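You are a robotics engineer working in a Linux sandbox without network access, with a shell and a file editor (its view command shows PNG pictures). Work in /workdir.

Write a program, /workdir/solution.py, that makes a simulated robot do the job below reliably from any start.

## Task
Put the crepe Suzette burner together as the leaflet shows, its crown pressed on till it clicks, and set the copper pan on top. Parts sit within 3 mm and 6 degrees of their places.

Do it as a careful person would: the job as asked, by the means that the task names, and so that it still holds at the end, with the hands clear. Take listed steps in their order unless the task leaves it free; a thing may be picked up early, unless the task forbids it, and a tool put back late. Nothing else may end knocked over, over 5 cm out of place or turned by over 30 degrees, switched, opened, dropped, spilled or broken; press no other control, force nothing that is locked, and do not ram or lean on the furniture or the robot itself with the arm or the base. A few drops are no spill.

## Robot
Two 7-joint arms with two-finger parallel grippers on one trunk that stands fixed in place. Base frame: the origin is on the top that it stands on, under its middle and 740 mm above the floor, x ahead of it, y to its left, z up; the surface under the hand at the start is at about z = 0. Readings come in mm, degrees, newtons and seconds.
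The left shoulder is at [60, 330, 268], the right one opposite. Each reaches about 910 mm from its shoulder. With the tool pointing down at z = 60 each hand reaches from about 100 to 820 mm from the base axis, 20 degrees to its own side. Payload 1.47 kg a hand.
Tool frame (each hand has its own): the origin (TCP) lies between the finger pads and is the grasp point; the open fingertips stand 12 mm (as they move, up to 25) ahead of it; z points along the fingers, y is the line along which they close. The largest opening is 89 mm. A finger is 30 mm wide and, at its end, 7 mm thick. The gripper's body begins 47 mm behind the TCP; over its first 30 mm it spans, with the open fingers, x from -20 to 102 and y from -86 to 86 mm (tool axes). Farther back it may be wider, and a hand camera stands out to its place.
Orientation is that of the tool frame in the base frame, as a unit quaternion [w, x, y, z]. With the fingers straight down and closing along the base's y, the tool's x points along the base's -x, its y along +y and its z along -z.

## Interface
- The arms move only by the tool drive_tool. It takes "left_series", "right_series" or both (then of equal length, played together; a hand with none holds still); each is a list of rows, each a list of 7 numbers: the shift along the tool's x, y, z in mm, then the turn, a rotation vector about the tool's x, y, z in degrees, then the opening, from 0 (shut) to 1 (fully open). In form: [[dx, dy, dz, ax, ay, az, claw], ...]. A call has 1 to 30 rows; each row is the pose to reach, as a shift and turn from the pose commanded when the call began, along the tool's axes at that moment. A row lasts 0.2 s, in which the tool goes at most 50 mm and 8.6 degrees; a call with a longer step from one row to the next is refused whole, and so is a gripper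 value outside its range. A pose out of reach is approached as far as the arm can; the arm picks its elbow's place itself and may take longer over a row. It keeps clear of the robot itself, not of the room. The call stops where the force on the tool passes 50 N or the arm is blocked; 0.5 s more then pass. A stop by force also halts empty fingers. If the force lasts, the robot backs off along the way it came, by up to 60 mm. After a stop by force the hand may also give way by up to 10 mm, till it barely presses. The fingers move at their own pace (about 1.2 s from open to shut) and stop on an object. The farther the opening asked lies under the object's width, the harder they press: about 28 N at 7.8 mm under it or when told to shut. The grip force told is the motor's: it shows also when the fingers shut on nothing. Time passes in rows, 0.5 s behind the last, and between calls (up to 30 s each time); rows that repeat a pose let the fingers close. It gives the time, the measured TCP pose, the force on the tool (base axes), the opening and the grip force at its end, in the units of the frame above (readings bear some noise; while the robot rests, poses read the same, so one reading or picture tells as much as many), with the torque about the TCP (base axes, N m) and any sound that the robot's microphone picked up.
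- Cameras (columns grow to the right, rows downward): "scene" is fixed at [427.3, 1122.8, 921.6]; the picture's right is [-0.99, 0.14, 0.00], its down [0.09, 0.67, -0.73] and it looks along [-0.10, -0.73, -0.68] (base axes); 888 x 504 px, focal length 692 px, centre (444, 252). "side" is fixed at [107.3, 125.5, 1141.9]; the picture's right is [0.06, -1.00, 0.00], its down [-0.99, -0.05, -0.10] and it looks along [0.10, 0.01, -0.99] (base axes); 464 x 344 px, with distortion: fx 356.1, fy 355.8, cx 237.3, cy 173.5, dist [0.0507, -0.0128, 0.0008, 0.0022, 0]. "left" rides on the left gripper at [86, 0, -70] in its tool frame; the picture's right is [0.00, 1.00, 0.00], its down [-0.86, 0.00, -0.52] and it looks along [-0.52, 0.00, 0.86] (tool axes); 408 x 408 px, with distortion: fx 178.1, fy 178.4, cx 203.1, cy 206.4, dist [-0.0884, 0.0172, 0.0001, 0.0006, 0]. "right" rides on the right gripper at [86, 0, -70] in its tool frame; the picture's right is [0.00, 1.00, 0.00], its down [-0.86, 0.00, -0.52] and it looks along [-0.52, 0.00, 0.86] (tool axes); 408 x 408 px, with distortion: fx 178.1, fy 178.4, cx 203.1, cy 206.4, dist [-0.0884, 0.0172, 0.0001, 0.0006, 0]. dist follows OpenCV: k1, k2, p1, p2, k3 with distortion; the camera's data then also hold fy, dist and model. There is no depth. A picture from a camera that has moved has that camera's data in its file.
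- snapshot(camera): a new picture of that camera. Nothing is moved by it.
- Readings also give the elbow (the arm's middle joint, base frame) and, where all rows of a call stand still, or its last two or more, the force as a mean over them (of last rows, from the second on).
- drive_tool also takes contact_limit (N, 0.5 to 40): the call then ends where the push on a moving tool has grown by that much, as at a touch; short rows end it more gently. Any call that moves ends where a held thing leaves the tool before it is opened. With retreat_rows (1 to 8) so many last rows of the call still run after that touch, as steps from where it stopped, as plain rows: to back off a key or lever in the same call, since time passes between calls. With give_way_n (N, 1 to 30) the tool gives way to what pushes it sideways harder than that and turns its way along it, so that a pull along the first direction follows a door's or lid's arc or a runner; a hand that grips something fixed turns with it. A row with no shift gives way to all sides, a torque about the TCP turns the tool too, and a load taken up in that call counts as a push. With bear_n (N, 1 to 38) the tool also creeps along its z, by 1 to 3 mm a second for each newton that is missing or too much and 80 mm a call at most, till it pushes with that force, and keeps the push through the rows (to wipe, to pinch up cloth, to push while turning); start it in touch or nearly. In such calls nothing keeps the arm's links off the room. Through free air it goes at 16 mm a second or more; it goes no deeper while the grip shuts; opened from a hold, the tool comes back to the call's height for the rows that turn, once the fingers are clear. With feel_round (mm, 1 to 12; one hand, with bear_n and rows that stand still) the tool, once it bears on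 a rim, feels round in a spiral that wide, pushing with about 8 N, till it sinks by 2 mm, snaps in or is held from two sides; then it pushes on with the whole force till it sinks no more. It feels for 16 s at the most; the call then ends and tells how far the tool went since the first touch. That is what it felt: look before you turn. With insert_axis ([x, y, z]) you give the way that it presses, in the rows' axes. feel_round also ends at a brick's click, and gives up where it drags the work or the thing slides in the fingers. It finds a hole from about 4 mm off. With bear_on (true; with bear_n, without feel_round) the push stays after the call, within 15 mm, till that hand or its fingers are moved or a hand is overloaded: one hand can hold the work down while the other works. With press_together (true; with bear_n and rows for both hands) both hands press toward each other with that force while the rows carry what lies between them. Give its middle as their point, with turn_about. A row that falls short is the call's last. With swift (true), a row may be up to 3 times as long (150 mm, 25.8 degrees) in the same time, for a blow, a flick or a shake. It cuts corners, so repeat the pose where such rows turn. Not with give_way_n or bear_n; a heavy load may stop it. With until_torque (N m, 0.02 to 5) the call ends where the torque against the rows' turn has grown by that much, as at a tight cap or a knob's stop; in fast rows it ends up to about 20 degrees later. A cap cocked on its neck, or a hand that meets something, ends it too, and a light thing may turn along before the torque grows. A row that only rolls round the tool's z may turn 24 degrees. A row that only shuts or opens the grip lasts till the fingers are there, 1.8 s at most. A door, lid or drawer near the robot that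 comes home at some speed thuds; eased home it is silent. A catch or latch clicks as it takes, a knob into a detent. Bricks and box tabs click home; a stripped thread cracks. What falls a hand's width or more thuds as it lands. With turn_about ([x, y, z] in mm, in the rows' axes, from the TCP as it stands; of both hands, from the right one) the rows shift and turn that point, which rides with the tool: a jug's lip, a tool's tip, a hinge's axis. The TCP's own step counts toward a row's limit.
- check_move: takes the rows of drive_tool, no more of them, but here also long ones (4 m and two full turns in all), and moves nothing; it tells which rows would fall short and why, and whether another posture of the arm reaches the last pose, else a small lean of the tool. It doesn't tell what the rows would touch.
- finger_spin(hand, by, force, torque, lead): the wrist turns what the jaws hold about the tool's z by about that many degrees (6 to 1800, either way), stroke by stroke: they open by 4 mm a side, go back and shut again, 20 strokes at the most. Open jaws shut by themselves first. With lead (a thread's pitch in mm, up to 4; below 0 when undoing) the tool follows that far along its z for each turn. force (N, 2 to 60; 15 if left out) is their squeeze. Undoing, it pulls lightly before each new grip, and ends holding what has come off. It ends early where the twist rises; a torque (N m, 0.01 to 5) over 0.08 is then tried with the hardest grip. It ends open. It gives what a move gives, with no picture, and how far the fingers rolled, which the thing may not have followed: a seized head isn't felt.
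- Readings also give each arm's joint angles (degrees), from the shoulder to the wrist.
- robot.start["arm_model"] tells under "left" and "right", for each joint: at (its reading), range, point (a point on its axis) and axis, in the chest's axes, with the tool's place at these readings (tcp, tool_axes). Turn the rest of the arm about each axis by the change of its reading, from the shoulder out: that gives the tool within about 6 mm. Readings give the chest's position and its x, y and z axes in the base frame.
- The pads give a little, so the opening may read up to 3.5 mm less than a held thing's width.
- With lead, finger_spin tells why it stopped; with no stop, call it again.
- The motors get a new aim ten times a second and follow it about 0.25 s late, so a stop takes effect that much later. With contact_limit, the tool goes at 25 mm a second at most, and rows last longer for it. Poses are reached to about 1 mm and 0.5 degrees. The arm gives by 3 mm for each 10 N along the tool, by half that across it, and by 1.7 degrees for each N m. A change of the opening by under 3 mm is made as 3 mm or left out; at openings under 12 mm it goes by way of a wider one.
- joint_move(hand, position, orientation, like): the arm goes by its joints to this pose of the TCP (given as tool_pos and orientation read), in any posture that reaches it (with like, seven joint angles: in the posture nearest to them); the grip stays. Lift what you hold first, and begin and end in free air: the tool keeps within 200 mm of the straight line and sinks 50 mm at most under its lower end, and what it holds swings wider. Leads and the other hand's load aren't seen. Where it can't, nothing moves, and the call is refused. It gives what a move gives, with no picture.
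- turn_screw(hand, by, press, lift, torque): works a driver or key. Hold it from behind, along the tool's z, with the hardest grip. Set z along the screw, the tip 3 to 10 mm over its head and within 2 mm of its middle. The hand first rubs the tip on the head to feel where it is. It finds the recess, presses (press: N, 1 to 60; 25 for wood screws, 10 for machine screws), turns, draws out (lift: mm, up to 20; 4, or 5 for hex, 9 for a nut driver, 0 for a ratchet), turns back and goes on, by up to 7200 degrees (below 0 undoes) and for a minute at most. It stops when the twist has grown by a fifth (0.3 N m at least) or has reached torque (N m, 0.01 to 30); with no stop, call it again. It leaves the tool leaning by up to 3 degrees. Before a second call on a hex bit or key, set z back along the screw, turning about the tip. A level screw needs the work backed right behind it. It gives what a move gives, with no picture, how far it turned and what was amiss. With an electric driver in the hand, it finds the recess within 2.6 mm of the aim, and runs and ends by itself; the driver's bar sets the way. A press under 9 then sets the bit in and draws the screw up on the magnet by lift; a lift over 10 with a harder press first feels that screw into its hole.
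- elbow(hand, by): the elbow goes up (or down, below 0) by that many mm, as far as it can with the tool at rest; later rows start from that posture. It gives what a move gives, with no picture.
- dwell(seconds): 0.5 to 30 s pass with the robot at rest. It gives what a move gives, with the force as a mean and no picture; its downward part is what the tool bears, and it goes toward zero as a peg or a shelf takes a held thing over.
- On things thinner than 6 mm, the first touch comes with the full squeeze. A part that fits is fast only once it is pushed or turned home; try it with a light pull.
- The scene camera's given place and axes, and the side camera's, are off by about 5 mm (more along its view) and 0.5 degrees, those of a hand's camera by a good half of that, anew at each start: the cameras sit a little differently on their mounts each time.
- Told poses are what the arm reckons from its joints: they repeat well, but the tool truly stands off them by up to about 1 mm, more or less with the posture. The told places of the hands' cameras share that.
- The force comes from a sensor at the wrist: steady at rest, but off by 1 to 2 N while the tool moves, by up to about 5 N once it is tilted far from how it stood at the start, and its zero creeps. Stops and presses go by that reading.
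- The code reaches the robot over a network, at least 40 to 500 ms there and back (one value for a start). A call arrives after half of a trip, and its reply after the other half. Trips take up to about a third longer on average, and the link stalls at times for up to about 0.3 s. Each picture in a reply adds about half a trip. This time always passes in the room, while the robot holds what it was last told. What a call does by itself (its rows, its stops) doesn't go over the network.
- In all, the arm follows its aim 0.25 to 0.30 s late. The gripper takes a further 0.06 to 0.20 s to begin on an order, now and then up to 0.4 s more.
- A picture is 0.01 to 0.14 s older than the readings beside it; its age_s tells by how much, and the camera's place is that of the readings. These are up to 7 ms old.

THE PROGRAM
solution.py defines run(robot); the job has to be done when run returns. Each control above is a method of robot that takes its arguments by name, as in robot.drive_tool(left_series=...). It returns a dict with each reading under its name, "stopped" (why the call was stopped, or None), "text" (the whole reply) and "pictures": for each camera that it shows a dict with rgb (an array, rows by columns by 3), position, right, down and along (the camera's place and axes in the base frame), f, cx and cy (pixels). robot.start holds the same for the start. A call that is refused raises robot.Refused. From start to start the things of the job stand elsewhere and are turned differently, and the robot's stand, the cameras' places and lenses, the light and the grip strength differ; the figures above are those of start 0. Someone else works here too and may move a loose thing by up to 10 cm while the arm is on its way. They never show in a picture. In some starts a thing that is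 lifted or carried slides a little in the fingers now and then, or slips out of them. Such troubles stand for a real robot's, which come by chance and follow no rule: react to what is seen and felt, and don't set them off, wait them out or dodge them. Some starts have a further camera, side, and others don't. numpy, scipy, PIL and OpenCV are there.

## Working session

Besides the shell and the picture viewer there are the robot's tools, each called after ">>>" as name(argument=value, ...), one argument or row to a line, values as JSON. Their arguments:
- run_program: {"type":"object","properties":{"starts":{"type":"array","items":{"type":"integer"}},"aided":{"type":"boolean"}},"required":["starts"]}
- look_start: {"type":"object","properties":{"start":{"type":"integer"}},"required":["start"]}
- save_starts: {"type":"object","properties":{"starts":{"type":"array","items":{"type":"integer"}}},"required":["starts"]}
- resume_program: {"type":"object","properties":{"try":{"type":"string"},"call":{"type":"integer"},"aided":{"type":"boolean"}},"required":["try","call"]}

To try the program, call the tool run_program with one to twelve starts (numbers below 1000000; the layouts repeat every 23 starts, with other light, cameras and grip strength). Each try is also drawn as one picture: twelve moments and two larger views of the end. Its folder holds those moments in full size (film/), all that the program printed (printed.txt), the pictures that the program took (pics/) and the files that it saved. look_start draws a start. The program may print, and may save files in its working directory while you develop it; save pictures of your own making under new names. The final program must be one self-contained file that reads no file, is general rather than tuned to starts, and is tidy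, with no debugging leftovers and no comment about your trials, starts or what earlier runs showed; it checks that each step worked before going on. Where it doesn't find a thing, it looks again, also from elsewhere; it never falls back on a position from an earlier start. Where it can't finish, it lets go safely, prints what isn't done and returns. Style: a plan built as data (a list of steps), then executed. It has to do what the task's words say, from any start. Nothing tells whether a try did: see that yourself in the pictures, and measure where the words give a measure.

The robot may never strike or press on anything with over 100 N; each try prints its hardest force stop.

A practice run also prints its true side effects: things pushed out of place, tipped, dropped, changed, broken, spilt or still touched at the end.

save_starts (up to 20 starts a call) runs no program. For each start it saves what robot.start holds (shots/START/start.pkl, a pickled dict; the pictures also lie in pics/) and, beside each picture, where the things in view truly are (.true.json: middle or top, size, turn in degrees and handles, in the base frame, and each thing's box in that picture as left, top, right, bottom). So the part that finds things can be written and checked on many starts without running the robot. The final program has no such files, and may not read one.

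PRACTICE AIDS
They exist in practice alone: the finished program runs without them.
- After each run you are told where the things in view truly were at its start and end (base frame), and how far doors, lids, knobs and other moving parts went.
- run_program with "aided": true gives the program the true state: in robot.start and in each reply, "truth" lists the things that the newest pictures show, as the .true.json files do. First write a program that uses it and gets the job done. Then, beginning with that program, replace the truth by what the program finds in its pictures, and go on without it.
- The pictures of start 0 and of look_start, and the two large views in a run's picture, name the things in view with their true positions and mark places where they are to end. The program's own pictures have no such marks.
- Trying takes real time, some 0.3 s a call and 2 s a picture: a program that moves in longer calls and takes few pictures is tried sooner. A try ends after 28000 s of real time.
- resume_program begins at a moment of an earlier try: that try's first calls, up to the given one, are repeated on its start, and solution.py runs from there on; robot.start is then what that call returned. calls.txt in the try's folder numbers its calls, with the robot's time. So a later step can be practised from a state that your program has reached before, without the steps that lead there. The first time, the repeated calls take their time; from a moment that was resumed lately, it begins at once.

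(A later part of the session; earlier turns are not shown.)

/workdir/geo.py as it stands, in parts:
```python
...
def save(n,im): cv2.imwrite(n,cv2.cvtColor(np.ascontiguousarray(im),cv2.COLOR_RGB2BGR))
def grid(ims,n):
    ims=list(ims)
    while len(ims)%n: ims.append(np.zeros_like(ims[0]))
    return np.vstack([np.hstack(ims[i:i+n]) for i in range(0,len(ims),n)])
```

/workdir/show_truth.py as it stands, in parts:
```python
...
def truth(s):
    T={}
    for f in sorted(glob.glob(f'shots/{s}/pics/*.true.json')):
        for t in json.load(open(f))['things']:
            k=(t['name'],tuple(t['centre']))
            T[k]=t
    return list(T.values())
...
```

```bash
cd /workdir && cat devfit.py fit1.py fit2.py && cat show_truth.py geo.py
```

```text
import sys,pickle
exec(open('src/a_geom.py').read())
from scipy.optimize import least_squares
from geo import save,grid
from meas import L,pack
def circle(r,z,x=0,y=0,arc=(0,360),n=None):
    n=n or 60
    a=np.radians(arc[0]+(np.arange(n)+.5)/n*(arc[1]-arc[0])); c,s=np.cos(a),np.sin(a)
    return np.c_[x+r*c,y+r*s,z+0*a,-s,c,0*a]
def line(a,b,n=10):
    a,b=np.array(a,float),np.array(b,float); t=(np.arange(n)+1)/(n+1)
    return np.c_[a+t[:,None]*(b-a),np.tile((b-a)/length(b-a),(n,1))]
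def walls(r,z0,z1,eye,n=10):
    b=np.arctan2(eye[1],eye[0]); d=np.arccos(min(r/np.hypot(*eye[:2]),1))
    return np.vstack([line((r*np.cos(a),r*np.sin(a),z0),(r*np.cos(a),r*np.sin(a),z1),n) for a in (b-d,b+d)])
class V:
    def __init__(s,p):
        s.p=p; s.rgb=p['rgb']
        s.told=frame(p['position'],Rotation.from_matrix(np.c_[p['right'],p['down'],p['along']]).as_matrix())
        im=cv2.resize(p['rgb'].astype(np.float32),None,fx=2,fy=2,interpolation=cv2.INTER_CUBIC)
        im=cv2.GaussianBlur(im,(0,0),1.0)
        gx=cv2.Sobel(im,-1,1,0,scale=.25);gy=cv2.Sobel(im,-1,0,1,scale=.25)
        s.J=np.dstack([(gx*gx).mean(2),(gx*gy).mean(2),(gy*gy).mean(2)])
    def px(s,c):
        p=s.p; x=c[...,0]/c[...,2];y=c[...,1]/c[...,2]
        k1,k2,p1,p2,k3=p['dist']; r2=x*x+y*y; g=1+k1*r2+k2*r2**2+k3*r2**3
        return np.stack([p['cx']+p['f']*(x*g+2*p1*x*y+p2*(r2+2*x*x)),p['cy']+p['fy']*(y*g+p1*(r2+2*y*y)+2*p2*x*y)],-1)
    def find(s,uv,n,R):
        o=np.arange(-R,R+.01,.25); q=(uv[:,None]+o[:,None]*n[:,None])*2+.5
        J=cv2.remap(s.J,q[...,0].astype(np.float32),q[...,1].astype(np.float32),cv2.INTER_CUBIC)
        a,b=n[:,:1],n[:,1:]
        e=np.sqrt(np.maximum(0,J[...,0]*a*a+2*J[...,1]*a*b+J[...,2]*b*b)); t=np.sqrt(np.maximum(0,J[...,0]*b*b-2*J[...,1]*a*b+J[...,2]*a*a))
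        pk=(e[:,1:-1]>e[:,:-2])&(e[:,1:-1]>=e[:,2:])&(e[:,1:-1]>2.5)&(e[:,1:-1]>2*t[:,1:-1])
        sc=pk*np.sqrt(e[:,1:-1])*np.exp(-.5*(o[1:-1]/(R*.5))**2); k=sc.argmax(1)+1; i=np.arange(len(k))
        d=.5*(e[i,k-1]-e[i,k+1])/np.minimum(e[i,k-1]-2*e[i,k]+e[i,k+1],-1e-6)
        return o[k]+.25*d,sc.max(1)>0,e[i,k]
def visible(solid,P,eye):
    d=eye-P; d/=length(d)[:,None]; t=np.arange(1.5,170,1.2)
    Q=P[:,None]+t[:,None]*d[:,None]
    return ~solid(Q[...,0],Q[...,1],Q[...,2]).any(1)
def bundle(model,par,free,views,pose,he,fit_he=False,sig=(9,9,.01,.01,.01,9),Rs=(4,3,2,1.5,1.2,1.2),out=None,zoom=3):
    par=dict(par); free=free.split(); x0=np.r_[np.zeros(6),he,[par[k] for k in free],np.zeros(3*len(views))]; x=x0.copy()
    sg=np.r_[sig,[5,5,5,.6,.6,.6] if fit_he else [.001]*6,[5.]*len(free),[.3]*(3*len(views))]
    def geo(x):
        p=dict(par); p.update(zip(free,x[12:])); T=pose@from_twist(x[:6]); o=[]
        for i,v in enumerate(views):
            C=inverse(shift(*x[12+len(free)+3*i:][:3])@v.told@from_twist(x[6:12]))@T; eye=inverse(C)[:3,3]
            C=np.diag([1+p.get('df',0)/178]*2+[1,1])@C
            E,solid=model(type('P',(),p),eye); o.append((np.vstack(E),C,eye,solid))
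        return o
    for R in Rs:
        M=[]
        for v,(E,C,eye,solid) in zip(views,geo(x)):
            uv=v.px(carry(C,E[:,:3])); t=v.px(carry(C,E[:,:3]+.1*E[:,3:]))-uv; n=t[:,::-1]*[1,-1]/length(t)[:,None]
            vis=visible(solid,E[:,:3],eye)&(uv>4).all(1)&(uv[:,0]<403)&(uv[:,1]<235)&(length(t)>.03)
            d,ok,e=v.find(uv,n,R); M.append((uv+d[:,None]*n,n,vis&ok,vis,uv,e))
        def res(x):
            r=[(((v.px(carry(C,E[:,:3]))-m[0])*m[1]).sum(1)*np.minimum(1,m[5]/10))[m[2]] for v,(E,C,_,_),m in zip(views,geo(x),M)]
            r=np.concatenate(r)/.3; c=R/1.2
            return np.r_[np.sign(r)*c*np.sqrt(np.log1p((r/c)**2)),(x-x0)/sg]
        x=least_squares(res,x,x_scale=np.minimum(sg,1),max_nfev=8).x
    T=pose@from_twist(x[:6])
    print(model.__name__,'pose',T[:3,3].round(2),round(yaw_of(T),2),'he',x[6:12].round(2).tolist(),'rms',res(x).std().round(2))
    print('  ',{k:round(float(v),2) for k,v in zip(free,x[12:])})
    ims=[]
    for v,m in zip(views,M):
        uv=m[4][m[3]]; lo=np.maximum(uv.min(0)-8,0).astype(int); hi=(uv.max(0)+8).astype(int)
        im=cv2.resize((255*np.clip(v.rgb[lo[1]:hi[1],lo[0]:hi[0]]/200.,0,1)**.7).astype(np.uint8),None,fx=zoom,fy=zoom,interpolation=cv2.INTER_CUBIC)
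        for q,ok in zip(uv,m[2][m[3]]): cv2.circle(im,np.int32(((q-lo+.5)*zoom-.5)*16),10,(0,255,0) if ok else (255,0,0),-1,cv2.LINE_AA,4)
        ims.append(im)
    if out is not None: out+=ims
    return x[6:12],T
from devfit import *
def base(p,eye):
    E=[circle(p.R,p.h0,n=100),circle(p.R1,p.h1,n=100),circle(p.r2,p.h1,n=80),circle(p.r2,p.h2,n=80),circle(p.r3,p.h3,n=80),circle(p.ro,p.hr),circle(p.ri,p.hr),circle(p.ro,p.h3),circle(p.R,p.hb,n=100)]
    for s in(1,-1):
        for y in (p.y0,p.y1):
            E+=[line((s*p.wb,y,p.h1),(s*p.wt,y,72),14)]
        E+=[line((s*p.wt,p.y0,72),(s*p.wt,p.y1,72),6),line((s*p.wn,p.y0,p.hn),(s*p.wn,p.y1,p.hn),6),line((s*p.wb,p.y0,p.h1),(s*p.wb,p.y1,p.h1),6)]
    for y in (p.y0,p.y1): E+=[line((-p.wn,y,p.hn),(p.wn,y,p.hn),4),line((-p.wb,y,p.h1),(p.wb,y,p.h1),6)]
    def solid(x,y,z):
        r=np.hypot(x,y)
        return (z>p.hb)&(z<np.interp(r,[p.r3-.3,p.r2-.3,p.r2-.2,p.R1-.3,p.R-.3,p.R-.2],[p.h3,p.h2,p.h1,p.h1,p.h0,0])-.2)|(between(r,p.ri+.3,p.ro-.3)&(z<p.hr-.2))|(between(y,p.y0+.2,p.y1-.2)&(z<np.interp(abs(x),[p.wn,p.wt-2,p.wt,p.wb],[p.hn,72,72,p.h1])-.3)&(abs(x)<p.wb-.2))
    return E,solid
def cup(p,eye):
    return [circle(p.R,p.h),circle(p.r,p.h),circle(p.R,0),circle(p.r,p.f),walls(p.R,0,p.h,eye)],lambda x,y,z:(np.hypot(x,y)<p.R-.3)&(z<p.h-.2)&((np.hypot(x,y)>p.r+.3)|(z<p.f-.2))
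def wick(p,eye):
    return [circle(p.R,p.h),circle(p.Rb,0),walls(p.R,2,p.h,eye),walls(p.r,p.h,p.hs,eye),circle(p.r,p.h,n=20),circle(p.rt,p.ht,n=20)],lambda x,y,z:(np.hypot(x,y)<p.R-.3)&(z<p.h-.2)&(z>2)|(np.hypot(x,y)<p.r-.3)&(z<p.hs)
def crown(p,eye):
    return [circle(p.R,p.h),circle(p.R,0),walls(p.R,0,p.h,eye,5),circle(p.r,p.h,n=24)],lambda x,y,z:between(np.hypot(x,y),p.r+.3,p.R-.3)&(z<p.h-.2)
def box(x0,x1,y0,y1,z0,z1,n=8):
    E=[]
    for a in(x0,x1):
        for b in (y0,y1): E.append(line((a,b,z0),(a,b,z1),n//2))
        for b in (z0,z1): E.append(line((a,y0,b),(a,y1,b),n))
    for a in(y0,y1):
        for b in (z0,z1): E.append(line((x0,a,b),(x1,a,b),n))
    return E
def reg(p,eye):
    E=[circle(p.R,p.t,arc=(-78,258)),circle(p.R,0,arc=(-78,258)),circle(p.rh,p.hh,n=30),circle(p.ri,p.hh,n=24),circle(p.rh,p.t,n=30)]
    for k in range(12): E.append(circle(p.ra,p.t,p.rc*np.cos(k*np.pi/6),p.rc*np.sin(k*np.pi/6),n=8))
    for s in(1,-1): E+=[line((s*p.w,-25,z),(s*p.w,p.y1,z),20) for z in(0,p.t)]
    E+=box(-p.hw,p.hw,p.y0,p.y1,p.z0,p.z1)
    return E,lambda x,y,z:(np.hypot(x,y)<p.R-.3)&(z<p.t-.2)|between(np.hypot(x,y),p.ri+.3,p.rh-.3)&(z<p.hh-.2)|(abs(x)<p.w-.2)&between(y,p.y0+1,-20)&(z<p.t-.2)|(abs(x)<p.hw-.3)&between(y,p.y0+.3,p.y1-.3)&(z<p.z1-.2)
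def prism(pts,h,n=8):
    E=[]
    for a,b in zip(pts,pts[1:]):
        for s in(-h,h): E.append(line((a[0],s,a[1]),(b[0],s,b[1]),n))
    for a in pts: E.append(line((a[0],-h,a[1]),(a[0],h,a[1]),3))
    return E
def supp(p,eye):
    pts=[(p.xa,p.za),(p.x0,p.zb),(p.x0,p.zt),(p.xc,p.zt),(p.xd,p.zh),(p.x1,p.zh),(p.x1,p.zc),(p.xb,p.za)]
    return prism(pts,p.h),lambda x,y,z:(abs(y)<p.h-.2)&between(x,p.x0+.2,p.x1-.2)&(z<np.interp(x,[p.xc,p.xd],[p.zt,p.zh])-.2)&(z>np.interp(x,[p.x0,p.xa,p.xb,p.x1],[p.zb,p.za,p.za,p.zc])+.2)
def pan(p,eye):
    pts=[(p.x0,p.z0),(p.x1,p.z1),(p.x2,p.z2),(p.x2,p.z2-p.t),(p.x1,p.z1-p.t),(p.x0,p.z0-p.t)]
    return [circle(p.R,p.h,n=120),circle(p.r,p.f,n=100)]+prism(pts,p.w,14),lambda x,y,z:between(z-np.interp(np.hypot(x,y),[p.r,p.R],[p.f,p.h]),-3,-.5)&(np.hypot(x,y)<p.R-.5)|(abs(y)<p.w-.3)&between(x,p.x0,p.x2-.3)&between(z-np.interp(x,[p.x0,p.x1,p.x2],[p.z0,p.z1,p.z2]),-p.t+.3,-.3)
def guard(p,eye):
    E=[]
    for r in (p.R,p.r):
        for k in (-30,90,210):
            E.append(circle(r,84,arc=(k+7,k+113),n=36))
            c,s=np.cos(np.radians(k)),np.sin(np.radians(k))
            for w in(-p.w,p.w): E.append(line((r*c-w*s,r*s+w*c,84),(r*c-w*s,r*s+w*c,p.zn),5))
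            E.append(line((r*c-p.w*s,r*s+p.w*c,p.zn),(r*c+p.w*s,r*s-p.w*c,p.zn),3))
        E.append(circle(r,0,arc=(-72,252),n=80))
        for w in(-p.ww,p.ww): E.append(line((w,-np.sqrt(r*r-w*w),0),(w,-np.sqrt(r*r-w*w),p.zw),14))
        E.append(circle(r,p.zw,arc=(-102,-78),n=10))
    for k in (-30,90,210):
        c,s=np.cos(np.radians(k)),np.sin(np.radians(k))
        for w in(-p.w,p.w): E.append(line((p.r*c-w*s,p.r*s+w*c,84),(p.R*c-w*s,p.R*s+w*c,84),2))
    E.append(walls(p.R,0,84,eye) if np.hypot(*eye[:2])>62 else np.zeros((0,6)))
    def solid(x,y,z):
        a=np.radians(wrap(np.degrees(np.arctan2(y,x))-90,120))
        return between(np.hypot(x,y),p.r+.3,p.R-.3)&(z<83.8)&~((abs(np.sin(a))*58<p.w+.2)&(z>p.zn-.2))&~((abs(x)<p.ww+.2)&(y<0)&(z<p.zw+.2))
    return E,solid
if __name__=='__main__':
    out=[]
    r='006_start10'
    Vs=lambda n,ks,r=r:[V(L(r,f'{n}{k}')) for k in ks]
    def go(m,par,vs,T,he,fit=False,fixed='',**k): return bundle(m,par,' '.join(a for a in par if a not in fixed.split()),vs,T,he,fit,out=out,**k)
    he,T=go(base,dict(R=85,h0=16,R1=82,h1=19.5,r2=55.5,h2=23.5,r3=53,h3=26,ro=30.6,ri=26.7,hr=33,y0=-74,y1=-61,wb=14,wt=9,wn=4.5,hn=67,hb=6),Vs('base',range(8)),upright(404.2,156.3,0,-54),np.array([0,1.4,-2.4,0,0,0]),True,zoom=1.6)
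    out[:]=out[4:]
    S=(9,9,2,.01,.01,9)
    go(cup,dict(R=25,r=22,h=36,f=3),Vs('cup',range(2)),upright(232,235),he,zoom=2.2,sig=S,fixed='h')
    go(wick,dict(R=21,Rb=20,h=26,r=6.5,hs=51,rt=4.5,ht=54),Vs('wick',range(4)),upright(403,645),he,zoom=2.2,sig=S,fixed='ht')
    go(crown,dict(R=29,h=14,r=7.5),Vs('crown',[1]),upright(250,492),he,zoom=2.2,fixed='R')
    go(reg,dict(R=25,t=3,rh=11,ri=7.5,hh=12,ra=2.2,rc=18,w=4,hw=7,y0=-120,y1=-82,z0=0,z1=15),Vs('reg',range(4)),upright(491,439,0,-160)@shift(0,47.5),he,zoom=2,sig=S)
    go(supp,dict(xa=-12,za=22,x0=-32,zb=36,zt=47,xc=20,xd=24,zh=53,x1=32,zc=37,xb=19,h=4),Vs('supp',range(5)),upright(367,392,0,-85),he,zoom=2.2,fixed='x0')
    save('v/a.png',pack(out))
from fit1 import *
import glob
def base2(p,eye):
    E=[circle(p.R,p.h0,n=100),circle(p.R1,p.h1,n=100),circle(p.r3,p.h3,n=60),circle(p.ro,p.hr),circle(p.ri,p.hr),circle(p.ro,p.h3),circle(p.Rb,p.hb,n=100),circle(p.r2,p.h1)]
    for s in(1,-1):
        for y in (p.y0,p.y1):
            E+=[line((s*p.wb,y,p.h1),(s*p.wt,y,p.ht),14)]
        E+=[line((s*p.wt,p.y0,p.ht),(s*p.wt,p.y1,p.ht),6),line((s*p.wn,p.y0,p.hn),(s*p.wn,p.y1,p.hn),6),line((s*p.wb,p.y0,p.h1),(s*p.wb,p.y1,p.h1),6)]
    for y in (p.y0,p.y1): E+=[line((-p.wn,y,p.hn),(p.wn,y,p.hn),4),line((-p.wb,y,p.h1),(p.wb,y,p.h1),6)]
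    def solid(x,y,z):
        r=np.hypot(x,y)
        return (z>p.hb)&(z<np.interp(r,[p.r3-.3,54.7,54.8,p.R1-.3,p.R-.3,p.R-.2],[p.h3,22,p.h1,p.h1,p.h0,0])-.2)|(between(r,p.ri+.3,p.ro-.3)&(z<p.hr-.2))|(between(y,p.y0+.2,p.y1-.2)&(z<np.interp(abs(x),[p.wn,p.wt-2,p.wt,p.wb],[p.hn,p.ht,p.ht,p.h1])-.3)&(abs(x)<p.wb-.2))
    return E,solid
par=dict(R=85,h0=10,R1=80,h1=16,r2=55,r3=53,h3=24,ro=31,ri=27,hr=32.3,y0=-72,y1=-58,wb=14,wt=9,wn=4.5,hn=66,ht=72,Rb=85,hb=3.5,df=0)
if __name__=='__main__':
  out=[];HE={}
  for r,T,hs in (('006_start10',upright(404,157,0,-54),['base']),('007_start11',upright(364,155,0,93),['left','right']),('007_start17',upright(375,144,0,-11),['left','right'])):
    for h in hs:
        vs=[V(pickle.load(open(f,'rb'))) for f in sorted(glob.glob(f'runs/{r}/{h}*.pkl'))]
        o=[]
        he,T1=bundle(base2,par,'',vs,T,np.zeros(6),True,sig=(9,9,.01,.01,.01,9),Rs=(5,4,3,2,1.5))
        if h!='right': he,_=bundle(base2,par,' '.join(k for k in par if h=='left' or k not in('df','R')),vs,T1,he,True,out=o,sig=(9,9,.01,.01,.01,9),Rs=(1.5,1.2,1.2),zoom=2.5); out+=[o[0],o[-1]]
        else: bundle(base2,par,'df',vs,T1,he,True,sig=(9,9,.7,.01,.01,9),Rs=(1.2,1.2))
  save('v/a.png',pack(out))
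import json,glob,sys,pickle
def truth(s):
    T={}
    for f in sorted(glob.glob(f'shots/{s}/pics/*.true.json')):
        for t in json.load(open(f))['things']:
            k=(t['name'],tuple(t['centre']))
            T[k]=t
    return list(T.values())
if __name__=='__main__':
  for s in range(25):
    st=pickle.load(open(f'shots/{s}/start.pkl','rb'))
    print('---',s,list(st['pictures']),st['left_tool_pos'],st['right_tool_pos'],st['chest position'],st['pictures']['scene']['position'])
    for t in sorted(truth(s),key=lambda t:t['name']):
        print('   ',t['name'],t['centre'],t['size'],t['yaw'],t['tilt'])
import numpy as np, cv2, pickle
def proj(p,X):
    X=np.asarray(X,float); d=X-p['position']
    z=d@p['along']; x=d@p['right']/z; y=d@p['down']/z
    if 'dist' in p:
        k1,k2,p1,p2,k3=p['dist']; r2=x*x+y*y; g=1+k1*r2+k2*r2**2+k3*r2**3
        x,y=x*g+2*p1*x*y+p2*(r2+2*x*x), y*g+p1*(r2+2*y*y)+2*p2*x*y
    return np.stack([p['cx']+p['f']*x,p['cy']+p.get('fy',p['f'])*y],-1)
def ortho(p,o,u,v,w,h,s):
    gx,gy=np.meshgrid(np.arange(w)*s,np.arange(h)*s)
    X=np.array(o)+gx[...,None]*np.array(u)+gy[...,None]*np.array(v)
    uv=proj(p,X).astype(np.float32)
    return cv2.remap(p['rgb'],uv[...,0],uv[...,1],cv2.INTER_CUBIC)
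def save(n,im): cv2.imwrite(n,cv2.cvtColor(np.ascontiguousarray(im),cv2.COLOR_RGB2BGR))
def grid(ims,n):
    ims=list(ims)
    while len(ims)%n: ims.append(np.zeros_like(ims[0]))
    return np.vstack([np.hstack(ims[i:i+n]) for i in range(0,len(ims),n)])
```

View /workdir/start0/pics/000_scene.png

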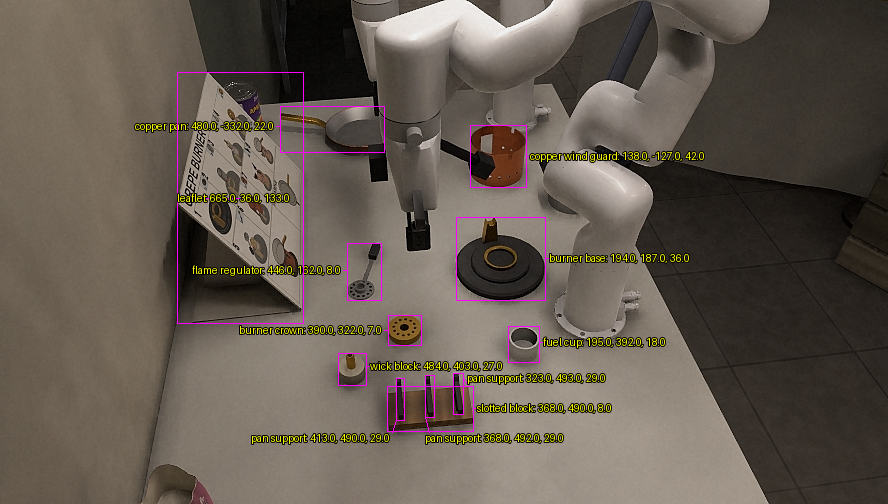

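```bash
cd /workdir && cat > lay.py <<'E'
from show_truth import truth
import pickle,numpy as np
S={'burner base':'base','fuel cup':'cup','wick block':'wick','burner crown':'crown','flame regulator':'reg','copper wind guard':'guard','slotted block':'block','copper pan':'pan','leaflet':'leaf'}
for s in range(25):
    st=pickle.load(open(f'shots/{s}/start.pkl','rb'))
    T=truth(s); o=[]
    for n,k in S.items():
        t=[t for t in T if t['name']==n]
        if t: t=t[0]; o.append(f"{k}({t['centre'][0]:.0f},{t['centre'][1]:.0f}"+(f",{t['yaw']:.0f}" if k in('base','reg','guard','block','pan','leaf') else '')+')')
        else: o.append(k+'?')
    print(s,' '.join(o))
print(st.keys()); print(st['text'][:1500]); print({k:v for k,v in st['pictures']['scene'].items() if k!='rgb'})
print(set(t['name'] for s in range(40) for t in truth(s)))
print(truth(0)[:2])
for s in range(0,40,3):
    st=pickle.load(open(f'shots/{s}/start.pkl','rb')); print(s,st['pictures']['scene']['position'],st['left_tool_pos'],st['right_tool_pos'],st['chest position'],st['left_joint angles'],st['right_joint angles'])
E
python lay.py
```

```text
0 base(194,187,8) cup(195,392) wick(484,403) crown(390,322) reg(446,162,-18) guard(138,-127,14) block(368,490,-92) pan(480,-332,-15) leaf(665,36,-90)
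1 base(5,-162,-77) cup(136,92) wick(29,226) crown(154,212) reg(316,-120,-88) guard(244,-264,-74) block(281,113,-126) pan(376,-622,-128) leaf(572,-154,-90)
2 base(425,213,-13) cup(40,453) wick(261,478) crown(429,557) reg(193,348,19) guard(178,-4,-109) block? pan(494,-253,-68) leaf(643,171,-91)
3 base(254,267,-163) cup(459,190) wick(302,613) crown(143,485) reg(480,327,150) guard(315,61,-1) block? pan(499,-277,-87) leaf(661,150,-90)
4 base(237,-324,-96) cup(286,92) wick(172,9) crown(322,264) reg(179,-100,-94) guard(425,-198,-72) block(463,-26,-103) pan(360,-571,178) leaf(675,-313,-90)
5 base(245,-195,-90) cup(32,-124) wick(312,257) crown(172,-28) reg(353,-3,113) guard(236,-383,86) block(280,145,-59) pan(199,-640,148) leaf(567,-326,-100)
6 base(401,-54,85) cup(110,71) wick(229,90) crown(36,-209) reg(356,148,102) guard(510,167,88) block(55,191,-35) pan(714,11,-101) leaf(394,359,4)
7 base(379,211,-24) cup(199,616) wick(376,633) crown(521,587) reg(92,467,-151) guard(540,6,174) block(356,528,-114) pan(435,-229,22) leaf(639,312,-87)
8 base(205,-108,35) cup(0,189) wick(391,310) crown(175,109) reg(429,-143,-2) guard(210,-325,100) block(352,149,-118) pan(195,-559,-163) leaf(608,-210,-91)
9 base(403,-289,8) cup(203,265) wick(163,84) crown(28,208) reg(340,5,-87) guard(85,-178,-167) block(335,181,-84) pan(204,-546,-154) leaf(623,-94,-91)
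10 base(404,157,-54) cup(232,235) wick(403,645) crown(250,492) reg(491,439,-160) guard(179,-31,-146) block(323,386,-85) pan(358,-331,-75) leaf(674,159,-89)
11 base(364,155,93) cup(122,134) wick(163,482) crown(364,424) reg(207,239,179) guard(180,-46,-112) block(394,323,-90) pan(326,-387,-177) leaf(602,19,-87)
12 base(240,191,100) cup(381,251) wick(208,554) crown(364,717) reg(236,412,-19) guard(422,93,-82) block? pan(333,-249,16) leaf(656,246,-93)
13 base(263,-211,-176) cup(-22,-180) wick(61,-117) crown(174,288) reg(343,27,-3) guard(487,-135,-141) block? pan(622,-350,-32) leaf(572,100,-46)
14 base(166,57,95) cup(184,534) wick(441,298) crown(411,179) reg(286,284,113) guard(184,-175,-146) block(282,421,-79) pan(415,-330,-89) leaf(621,115,-88)
15 base(261,-226,172) cup(232,148) wick(16,100) crown(460,131) reg(226,-57,-109) guard(236,-463,-97) block(168,61,-88) pan(384,-673,-5) leaf(561,-285,-92)
16 base(293,173,-75) cup(357,342) wick(184,342) crown(479,219) reg(299,577,-62) guard(218,-62,-179) block(364,436,-86) pan(431,-292,-88) leaf(674,151,-91)
17 base(375,144,-11) cup(196,268) wick(143,559) crown(224,457) reg(392,302,98) guard(186,56,-100) block(406,481,-121) pan(403,-290,-79) leaf(658,163,-90)
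18 base(284,-241,-49) cup(151,-155) wick(208,-80) crown(69,-103) reg(332,-27,73) guard(429,-397,-135) block(158,10,-40) pan(570,-602,-106) leaf(622,-34,-43)
19 base(177,119,-168) cup(574,434) wick(252,329) crown(114,509) reg(367,-23,-14) guard(187,-96,66) block(381,317,-53) pan(313,-364,-163) leaf(621,18,-92)
20 base(299,108,-167) cup(182,363) wick(136,210) crown(458,399) reg(442,-90,-49) guard(187,-94,-60) block(432,284,-64) pan(346,-337,164) leaf(667,56,-90)
21 base(235,56,172) cup(157,539) wick(397,394) crown(329,522) reg(262,263,115) guard(166,-143,-89) block? pan(401,-320,-11) leaf(510,85,-91)
22 base(205,101,-108) cup(217,500) wick(472,192) crown(407,445) reg(420,-28,-98) guard(188,-102,-159) block(402,331,-88) pan(437,-369,-158) leaf(631,124,-90)
23 base(194,187,8) cup(196,392) wick(484,403) crown(390,322) reg(446,162,-18) guard(138,-127,14) block(368,489,-92) pan(480,-332,-15) leaf(665,36,-90)
24 base(5,-162,-77) cup(136,92) wick(29,226) crown(154,212) reg(316,-120,-88) guard(244,-264,-74) block(281,113,-126) pan(376,-622,-128) leaf(572,-154,-90)
dict_keys(['stopped', 'text', 'time', 'left_tool_pos', 'left_orientation', 'left_force', 'left_torque', 'left_finger_gap', 'left_grip_force', 'left_joint angles', 'left_elbow', 'right_tool_pos', 'right_orientation', 'right_force', 'right_torque', 'right_finger_gap', 'right_grip_force', 'right_joint angles', 'right_elbow', 'chest position', 'chest axes', 'pictures', 'arm_model'])
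time: 0.0
left_tool_pos: [388.5, -47.2, 335.4]
left_orientation: [0.0, 0.001, 1.0, 0.0]
left_force: [0.0, 0.0, 0.0]
left_torque: [0.0, 0.0, 0.0]
left_finger_gap: 88.7
left_grip_force: 0.0
left_joint angles: [44.4, 4.3, 4.8, 94.3, -0.3, 81.5, -130.9]
left_elbow: [110.0, 274.8, 556.0]
right_tool_pos: [380.4, -502.6, 352.4]
right_orientation: [0.0, 0.002, 1.0, 0.0]
right_force: [0.0, 0.0, 0.0]
right_torque: [0.0, 0.0, 0.0]
right_finger_gap: 88.7
right_grip_force: 0.1
right_joint angles: [-62.1, -25.1, 26.2, 117.9, 10.9, 85.0, 141.1]
right_elbow: [42.0, -247.1, 553.1]
chest position: [0.1, -0.0, 268.1]
chest axes: [[1.0, -0.0004, 0.0], [0.0004, 1.0, 0.0], [0.0, 0.0, 1.0]]
{'position': array([ -74.1, -218.7, 1225. ]), 'right': array([ 0.0256, -0.9997,  0.    ]), 'down': array([-0.9874, -0.0253, -0.1562]), 'along': array([ 0.1561,  0.004 , -0.9877]), 'f': 566.7, 'cx': 444.0, 'cy': 252.0, 'age_s': 0.038}
{'wick block', 'copper wind guard', 'bag of sugar', 'fuel cup', 'flame regulator', 'pan support', 'leaflet', 'burner base', 'slotted block', 'copper pan', 'burner crown', 'can of fruit'}
[{'name': 'burner base', 'centre': [194.0, 187.0, 36.0], 'size': [170.0, 170.0, 72.0], 'yaw': 8.0, 'tilt': 0, 'foot_top_z': [0.0, 72.0], 'box': [195, 155, 248, 208]}, {'name': 'fuel cup', 'centre': [195.0, 392.0, 18.0], 'size': [50.0, 50.0, 36.0], 'yaw': -125.0, 'tilt': 0, 'foot_top_z': [0.0, 36.0], 'box': [158, 169, 166, 184]}]
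0 [ 427.3 1122.8  921.6] [370.3, 384.6, 307.0] [390.8, 29.0, 302.7] [0.2, -0.0, 267.9] [-34.0, -34.3, 18.2, 133.1, 10.3, 80.0, 159.3] [-8.8, 3.1, 57.5, 102.7, -2.7, 75.7, -130.6]
3 [ 71.5 957.9 858.5] [68.8, 730.4, 266.1] [462.4, -0.2, 308.5] [-0.2, -0.0, 268.1] [-86.9, -14.6, -1.7, 125.8, -0.4, 68.8, 91.6] [30.3, 8.3, 10.0, 93.8, -1.5, 78.1, -139.6]
6 [1003.6 -534.7  673.2] [402.3, 228.4, 271.0] [386.2, -63.4, 309.1] [-0.0, 0.1, 267.9] [21.4, -23.5, -4.1, 132.6, -1.8, 70.7, -161.8] [37.7, -11.3, 1.4, 115.6, 0.3, 75.7, -141.0]
9 [451.7 510.8 808.8] [388.8, -50.5, 331.3] [386.2, -489.1, 353.3] [0.2, -0.0, 268.0] [45.3, 4.6, 4.0, 94.5, -0.3, 80.8, -130.5] [-60.5, -25.5, 26.6, 118.0, 11.2, 85.2, 143.0]
12 [ 30.5 847.7 974.2] [68.7, 730.5, 350.9] [389.8, 37.3, 286.2] [-0.0, -0.0, 267.9] [-86.9, -15.0, -1.6, 112.4, -0.4, 82.6, 91.6] [43.3, 2.9, 5.0, 103.9, -0.3, 73.2, -131.7]
15 [-324.5  306.4  887.5] [462.9, -6.9, 301.9] [416.2, -487.1, 295.6] [0.0, -0.0, 268.2] [30.5, 9.1, 10.3, 93.8, -1.7, 77.1, -138.9] [-67.1, -22.4, 36.6, 123.2, 13.7, 75.5, 143.8]
18 [  867.9 -1377.9   871.1] [461.6, -39.9, 227.8] [346.4, -406.2, 337.0] [0.1, -0.1, 268.1] [34.2, 14.7, 9.5, 98.8, -2.6, 66.6, -135.5] [-53.3, -41.0, 25.8, 129.9, 16.6, 88.3, 146.2]
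21 [ 598.4  996.7 1227.6] [159.5, 717.5, 326.0] [390.5, -35.6, 306.2] [0.0, -0.1, 268.1] [-83.1, -15.4, 6.4, 116.7, 1.8, 78.7, 102.9] [37.6, -7.1, 3.8, 111.8, 0.5, 75.3, -138.6]
24 [ -74.1 -218.7 1225. ] [388.5, -47.2, 335.4] [380.4, -502.6, 352.4] [0.1, -0.0, 268.1] [44.4, 4.3, 4.8, 94.3, -0.3, 81.5, -130.9] [-62.1, -25.1, 26.2, 117.9, 10.9, 85.0, 141.1]
27 [  647.7 -1527.7  1181.1] [503.1, -15.0, 288.7] [394.8, -479.4, 286.3] [0.1, -0.1, 267.9] [21.4, 17.5, 20.1, 85.8, -6.3, 77.7, -138.4] [-59.3, -25.4, 29.4, 128.4, 12.6, 74.5, 144.3]
30 [  20.  1002.9  788.3] [68.3, 730.8, 309.2] [458.0, 69.3, 273.1] [-0.1, 0.0, 268.0] [-86.8, -15.3, -1.8, 119.4, -0.4, 75.9, 91.6] [41.2, 17.3, 4.6, 87.5, -1.5, 75.3, -133.9]
33 [-635.1  922.2  915.6] [415.0, 437.1, 352.2] [389.5, 41.6, 321.6] [0.2, -0.0, 268.0] [-39.5, -21.9, 18.1, 117.0, 6.7, 84.0, 156.8] [43.6, 3.4, 5.0, 97.6, -0.3, 79.0, -131.3]
36 [-593.7 -168.1 1275.6] [462.7, 3.4, 302.7] [346.0, -480.6, 333.4] [-0.0, -0.1, 267.9] [27.0, 7.9, 13.1, 95.3, -1.8, 77.0, -139.6] [-56.6, -33.2, 21.1, 127.4, 11.4, 84.0, 140.1]
39 [-179.  1153.3  947.7] [396.4, 401.9, 306.8] [462.2, -21.5, 292.9] [-0.0, 0.1, 268.0] [-40.0, -28.9, 22.1, 128.9, 10.7, 78.4, 157.5] [28.9, 5.6, 9.1, 99.7, -0.9, 74.8, -141.8]
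```

```bash
cd /workdir && cat > lay2.py <<'E'
from show_truth import truth
import pickle,numpy as np,cv2
from geo import save,grid
o=[]
for s in range(40):
    T=truth(s)
    C=[t for t in T if t['name'] in('bag of sugar','can of fruit')]
    P=[t for t in T if t['name'] not in('bag of sugar','can of fruit','leaflet')]
    L=[t for t in T if t['name']=='leaflet'][0]
    a=np.radians(L['yaw']); n=np.array([-np.sin(a),np.cos(a)]);u=np.array([np.cos(a),np.sin(a)])
    r=[]
    for c in C:
        d=[(np.hypot(*(np.array(c['centre'])-p['centre'])[:2]),p['name']) for p in P]
        v=(np.array(c['centre'])-L['centre'])[:2]
        r.append(f"{c['name'][:3]}({v@u:.0f},{v@n:.0f}) {min(d)[0]:.0f} {min(d)[1].split()[-1]}")
    m=max((((np.array(p['centre'])-L['centre'])[:2]@n).round(),p['name'].split()[-1],((np.array(p['centre'])-L['centre'])[:2]@u).round()) for p in P)
    if s<26: print(s,r,'deepest',float(m[0]),m[1],float(m[2]))
ims=[cv2.resize(pickle.load(open(f'shots/{s}/start.pkl','rb'))['pictures']['scene']['rgb'],(444,252),interpolation=cv2.INTER_AREA) for s in range(1,17)]
save('v/a.png',grid(ims,4))
E
python lay2.py
```

```text
0 [] deepest -181.0 block -367.0
1 ['can(516,35) 236 pan'] deepest -196.0 pan 468.0
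2 [] deepest -142.0 pan 427.0
3 [] deepest -162.0 pan 427.0
4 ['bag(-583,32) 364 support'] deepest -168.0 support -279.0
5 ['can(372,157) 465 pan', 'bag(-652,-24) 351 block'] deepest -267.0 regulator -281.0
6 [] deepest -108.0 support -322.0
7 [] deepest -103.0 crown -281.0
8 ['can(459,57) 475 pan'] deepest -180.0 regulator -64.0
9 ['can(525,43) 417 base'] deepest -217.0 base 199.0
10 [] deepest -178.0 regulator -283.0
11 ['bag(-597,86) 353 crown'] deepest -147.0 support -314.0
12 [] deepest -180.0 support -225.0
13 [] deepest -156.0 crown -412.0
14 ['can(536,17) 258 pan'] deepest -174.0 block -189.0
15 ['bag(-556,27) 202 crown', 'can(483,63) 243 pan'] deepest -115.0 crown -412.0
16 [] deepest -196.0 crown -65.0
17 [] deepest -213.0 support -296.0
18 [] deepest -193.0 regulator -217.0
19 ['bag(-603,15) 204 cup'] deepest -61.0 cup -414.0
20 [] deepest -195.0 support -249.0
21 [] deepest -102.0 pan 407.0
22 [] deepest -159.0 block -68.0
23 ['bag(-634,42) 345 support'] deepest -181.0 block -367.0
24 ['can(516,35) 236 pan'] deepest -196.0 pan 468.0
25 [] deepest -142.0 pan 426.0
```

View /workdir/v/a.png

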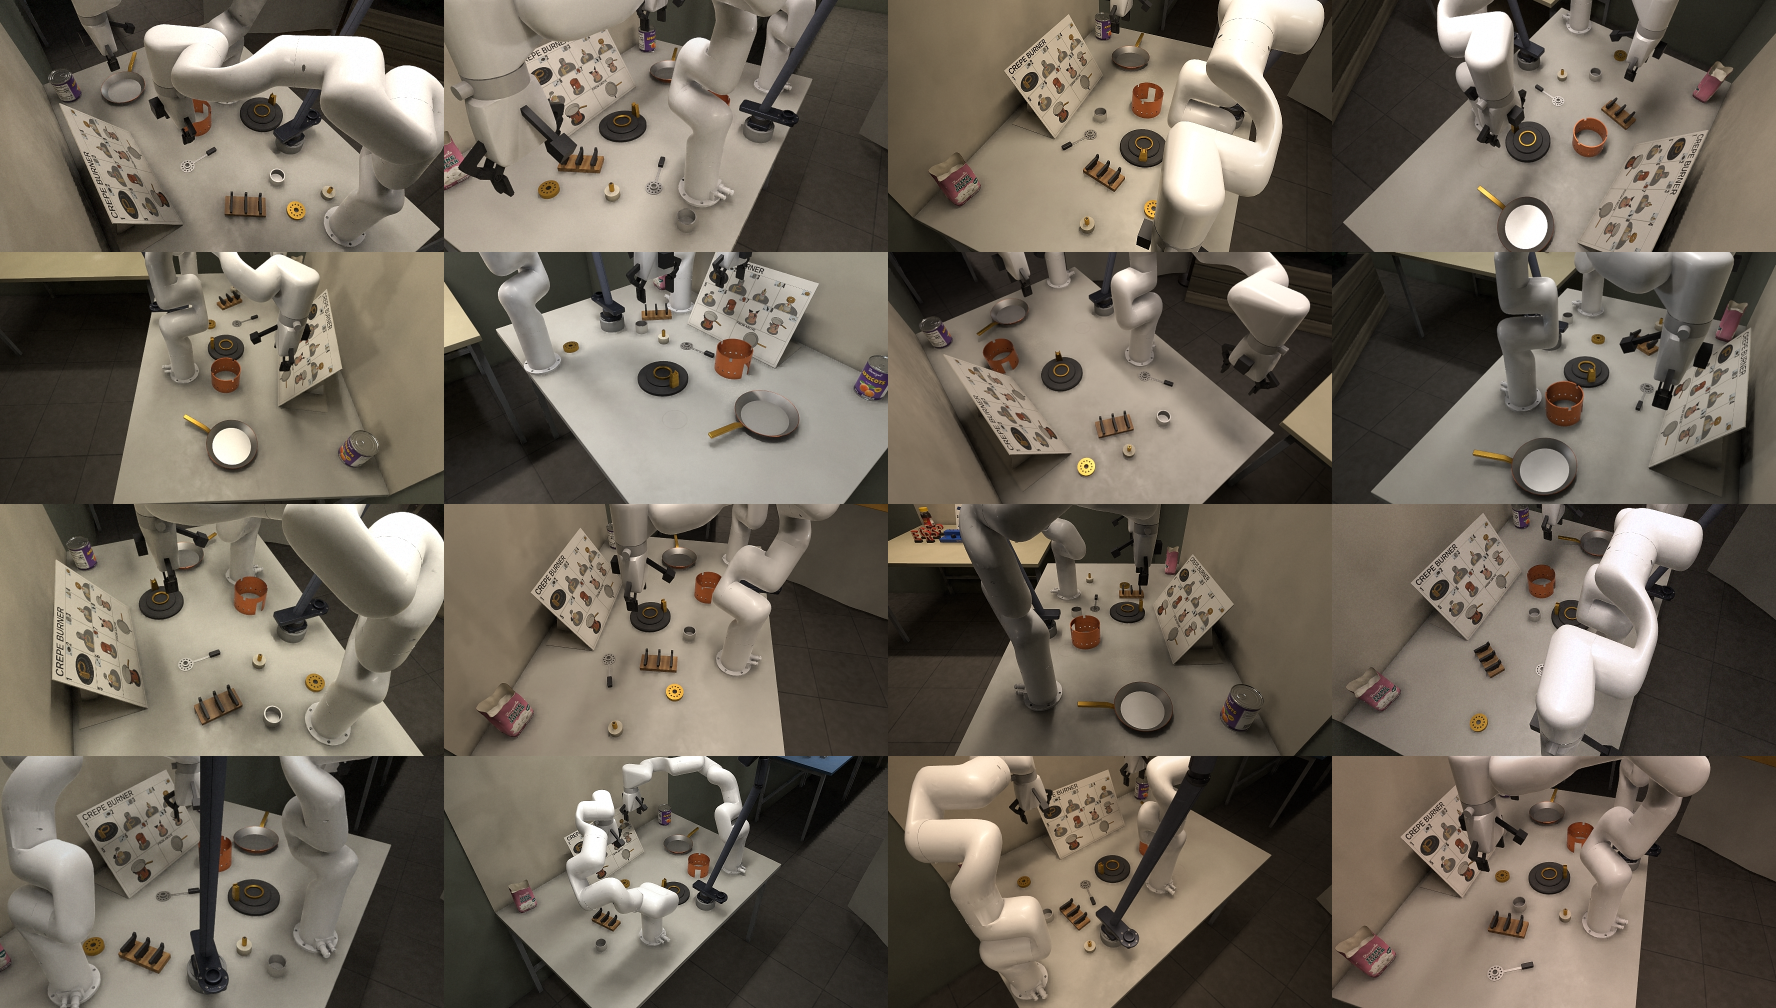

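```bash
cd /workdir && python -c "
import pickle
st=pickle.load(open('shots/0/start.pkl','rb'))
print(st['arm_model'])
import glob
r=pickle.load(open('runs/007_start11/left0.pkl','rb'))
print({k:v for k,v in r.items() if k not in('rgb','reply')}); print(list(r['reply']))
"; cat meas.py; cat runs/007_start11/calls.txt | head -8; ls runs/007_start11
```

```text
{'left': {'at': [-33.98, -34.32, 18.17, 133.13, 10.26, 80.0, 159.32], 'range': [[-175.0, 175.0], [-116.0, 118.0], [-175.0, 175.0], [-3.0, 181.0], [-175.0, 175.0], [-95.0, 178.0], [-175.0, 175.0]], 'point': [[60.0, 330.0, 0.0], [60.0, 330.0, 0.0], [-77.0, 237.7, 242.0], [-33.7, 247.1, 270.2], [299.3, 357.6, 285.7], [299.3, 357.6, 285.7], [370.4, 384.4, 188.7]], 'axis': [[0.0, 0.0, -1.0], [-0.5589, 0.8292, 0.0], [0.4675, 0.3151, -0.8259], [-0.3175, 0.9318, 0.1758], [-0.9217, -0.3468, 0.1738], [-0.3521, 0.936, 0.0004], [0.0003, -0.0003, 1.0]], 'slides': [False, False, False, False, False, False, False], 'tcp': [370.3, 384.5, 38.9], 'tool_axes': [[-1.0, 0.0011, 0.0003], [0.0011, 1.0, 0.0003], [-0.0003, 0.0003, -1.0]]}, 'right': {'at': [-8.75, 3.09, 57.55, 102.67, -2.74, 75.7, -130.59], 'range': [[-175.0, 175.0], [-116.0, 118.0], [-175.0, 175.0], [-3.0, 181.0], [-175.0, 175.0], [-95.0, 178.0], [-175.0, 175.0]], 'point': [[60.0, -330.0, 0.0], [60.0, -330.0, 0.0], [75.6, -332.4, 292.6], [110.1, -292.9, 291.1], [341.2, -28.7, 281.4], [341.2, -28.7, 281.4], [390.7, 29.0, 184.4]], 'axis': [[0.0, 0.0, 1.0], [0.1522, 0.9884, 0.0], [0.0532, -0.0082, 0.9986], [-0.7511, 0.6586, 0.0454], [0.6303, 0.7359, -0.2473], [-0.7597, 0.6503, -0.0008], [0.0004, -0.0008, -1.0]], 'slides': [False, False, False, False, False, False, False], 'tcp': [390.8, 28.9, 34.6], 'tool_axes': [[-1.0, -0.0004, -0.0004], [-0.0004, 1.0, -0.0008], [0.0004, -0.0008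, -1.0]]}}
{'position': array([394.6, 143.8, 177.2]), 'right': array([-0.3429, -0.9394, -0.002 ]), 'down': array([-0.8046,  0.2926,  0.5167]), 'along': array([-0.4849,  0.1787, -0.8561]), 'f': 178.1, 'cx': 203.1, 'cy': 206.4, 'fy': 178.4, 'dist': array([-0.0884,  0.0172,  0.0001,  0.0006,  0.    ]), 'model': 'radial', 'age_s': 0.098}
['stopped', 'text', 'taken', 'truth']
from geo import *
def L(run,n): return pickle.load(open(f'runs/{run}/{n}.pkl','rb'))
def section(p,o,u,v,ur,vr,s,label='',gain=1.4,step=10):
    o=np.array(o,float);u=np.array(u,float);v=np.array(v,float)
    w=int((ur[1]-ur[0])/s);h=int((vr[1]-vr[0])/s)
    im=ortho(p,o+u*ur[0]+v*vr[1],u,-v,w,h,s)
    im=np.clip(255*(im/255.*gain)**0.7,0,255).astype(np.uint8)
    ov=im.copy()
    for a in range(int(np.ceil(ur[0]/step))*step,int(ur[1]),step):
        x=int(round((a-ur[0])/s)); cv2.line(ov,(x,0),(x,h),(0,255,255),1); cv2.putText(im,str(a),(x-8,h-3),0,.35,(255,0,0))
    for a in range(int(np.ceil(vr[0]/step))*step,int(vr[1]),step):
        y=int(round((vr[1]-a)/s)); cv2.line(ov,(0,y),(w,y),(0,255,255),1); cv2.putText(im,str(a),(0,y+3),0,.35,(255,0,0))
    im=cv2.addWeighted(im,.8,ov,.2,0); cv2.putText(im,label,(25,12),0,.5,(255,0,255))
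    return im
def ax(yaw):
    a=np.radians(yaw); return np.array([np.cos(a),np.sin(a),0]),np.array([-np.sin(a),np.cos(a),0]),np.array([0,0,1.])
def pack(ims,W=1800):
    rows=[];cur=[]
    for im in ims:
        if sum(i.shape[1] for i in cur)+im.shape[1]>W: rows.append(cur);cur=[]
        cur.append(im)
    rows.append(cur); out=[]
    for r in rows:
        h=max(i.shape[0] for i in r); x=np.hstack([np.pad(i,((0,h-i.shape[0]),(0,0),(0,0))) for i in r]); out.append(np.pad(x,((0,4),(0,W-x.shape[1]),(0,0))))
    return np.vstack(out)
1 3.6 s joint_move
2 7.5 s joint_move
3 9.7 s drive_tool
4 10.2 s snapshot
5 12.1 s drive_tool
6 13.4 s joint_move
7 15.2 s drive_tool
8 15.6 s snapshot
T.pkl
calls.txt
film
film.png
left0.pkl
left1.pkl
left10.pkl
left11.pkl
left2.pkl
left3.pkl
left4.pkl
left5.pkl
left6.pkl
left7.pkl
left8.pkl
left9.pkl
pics
printed.txt
right0.pkl
right1.pkl
right2.pkl
right3.pkl
right4.pkl
right5.pkl
right6.pkl
right7.pkl
right8.pkl
right9.pkl
solution.py
```

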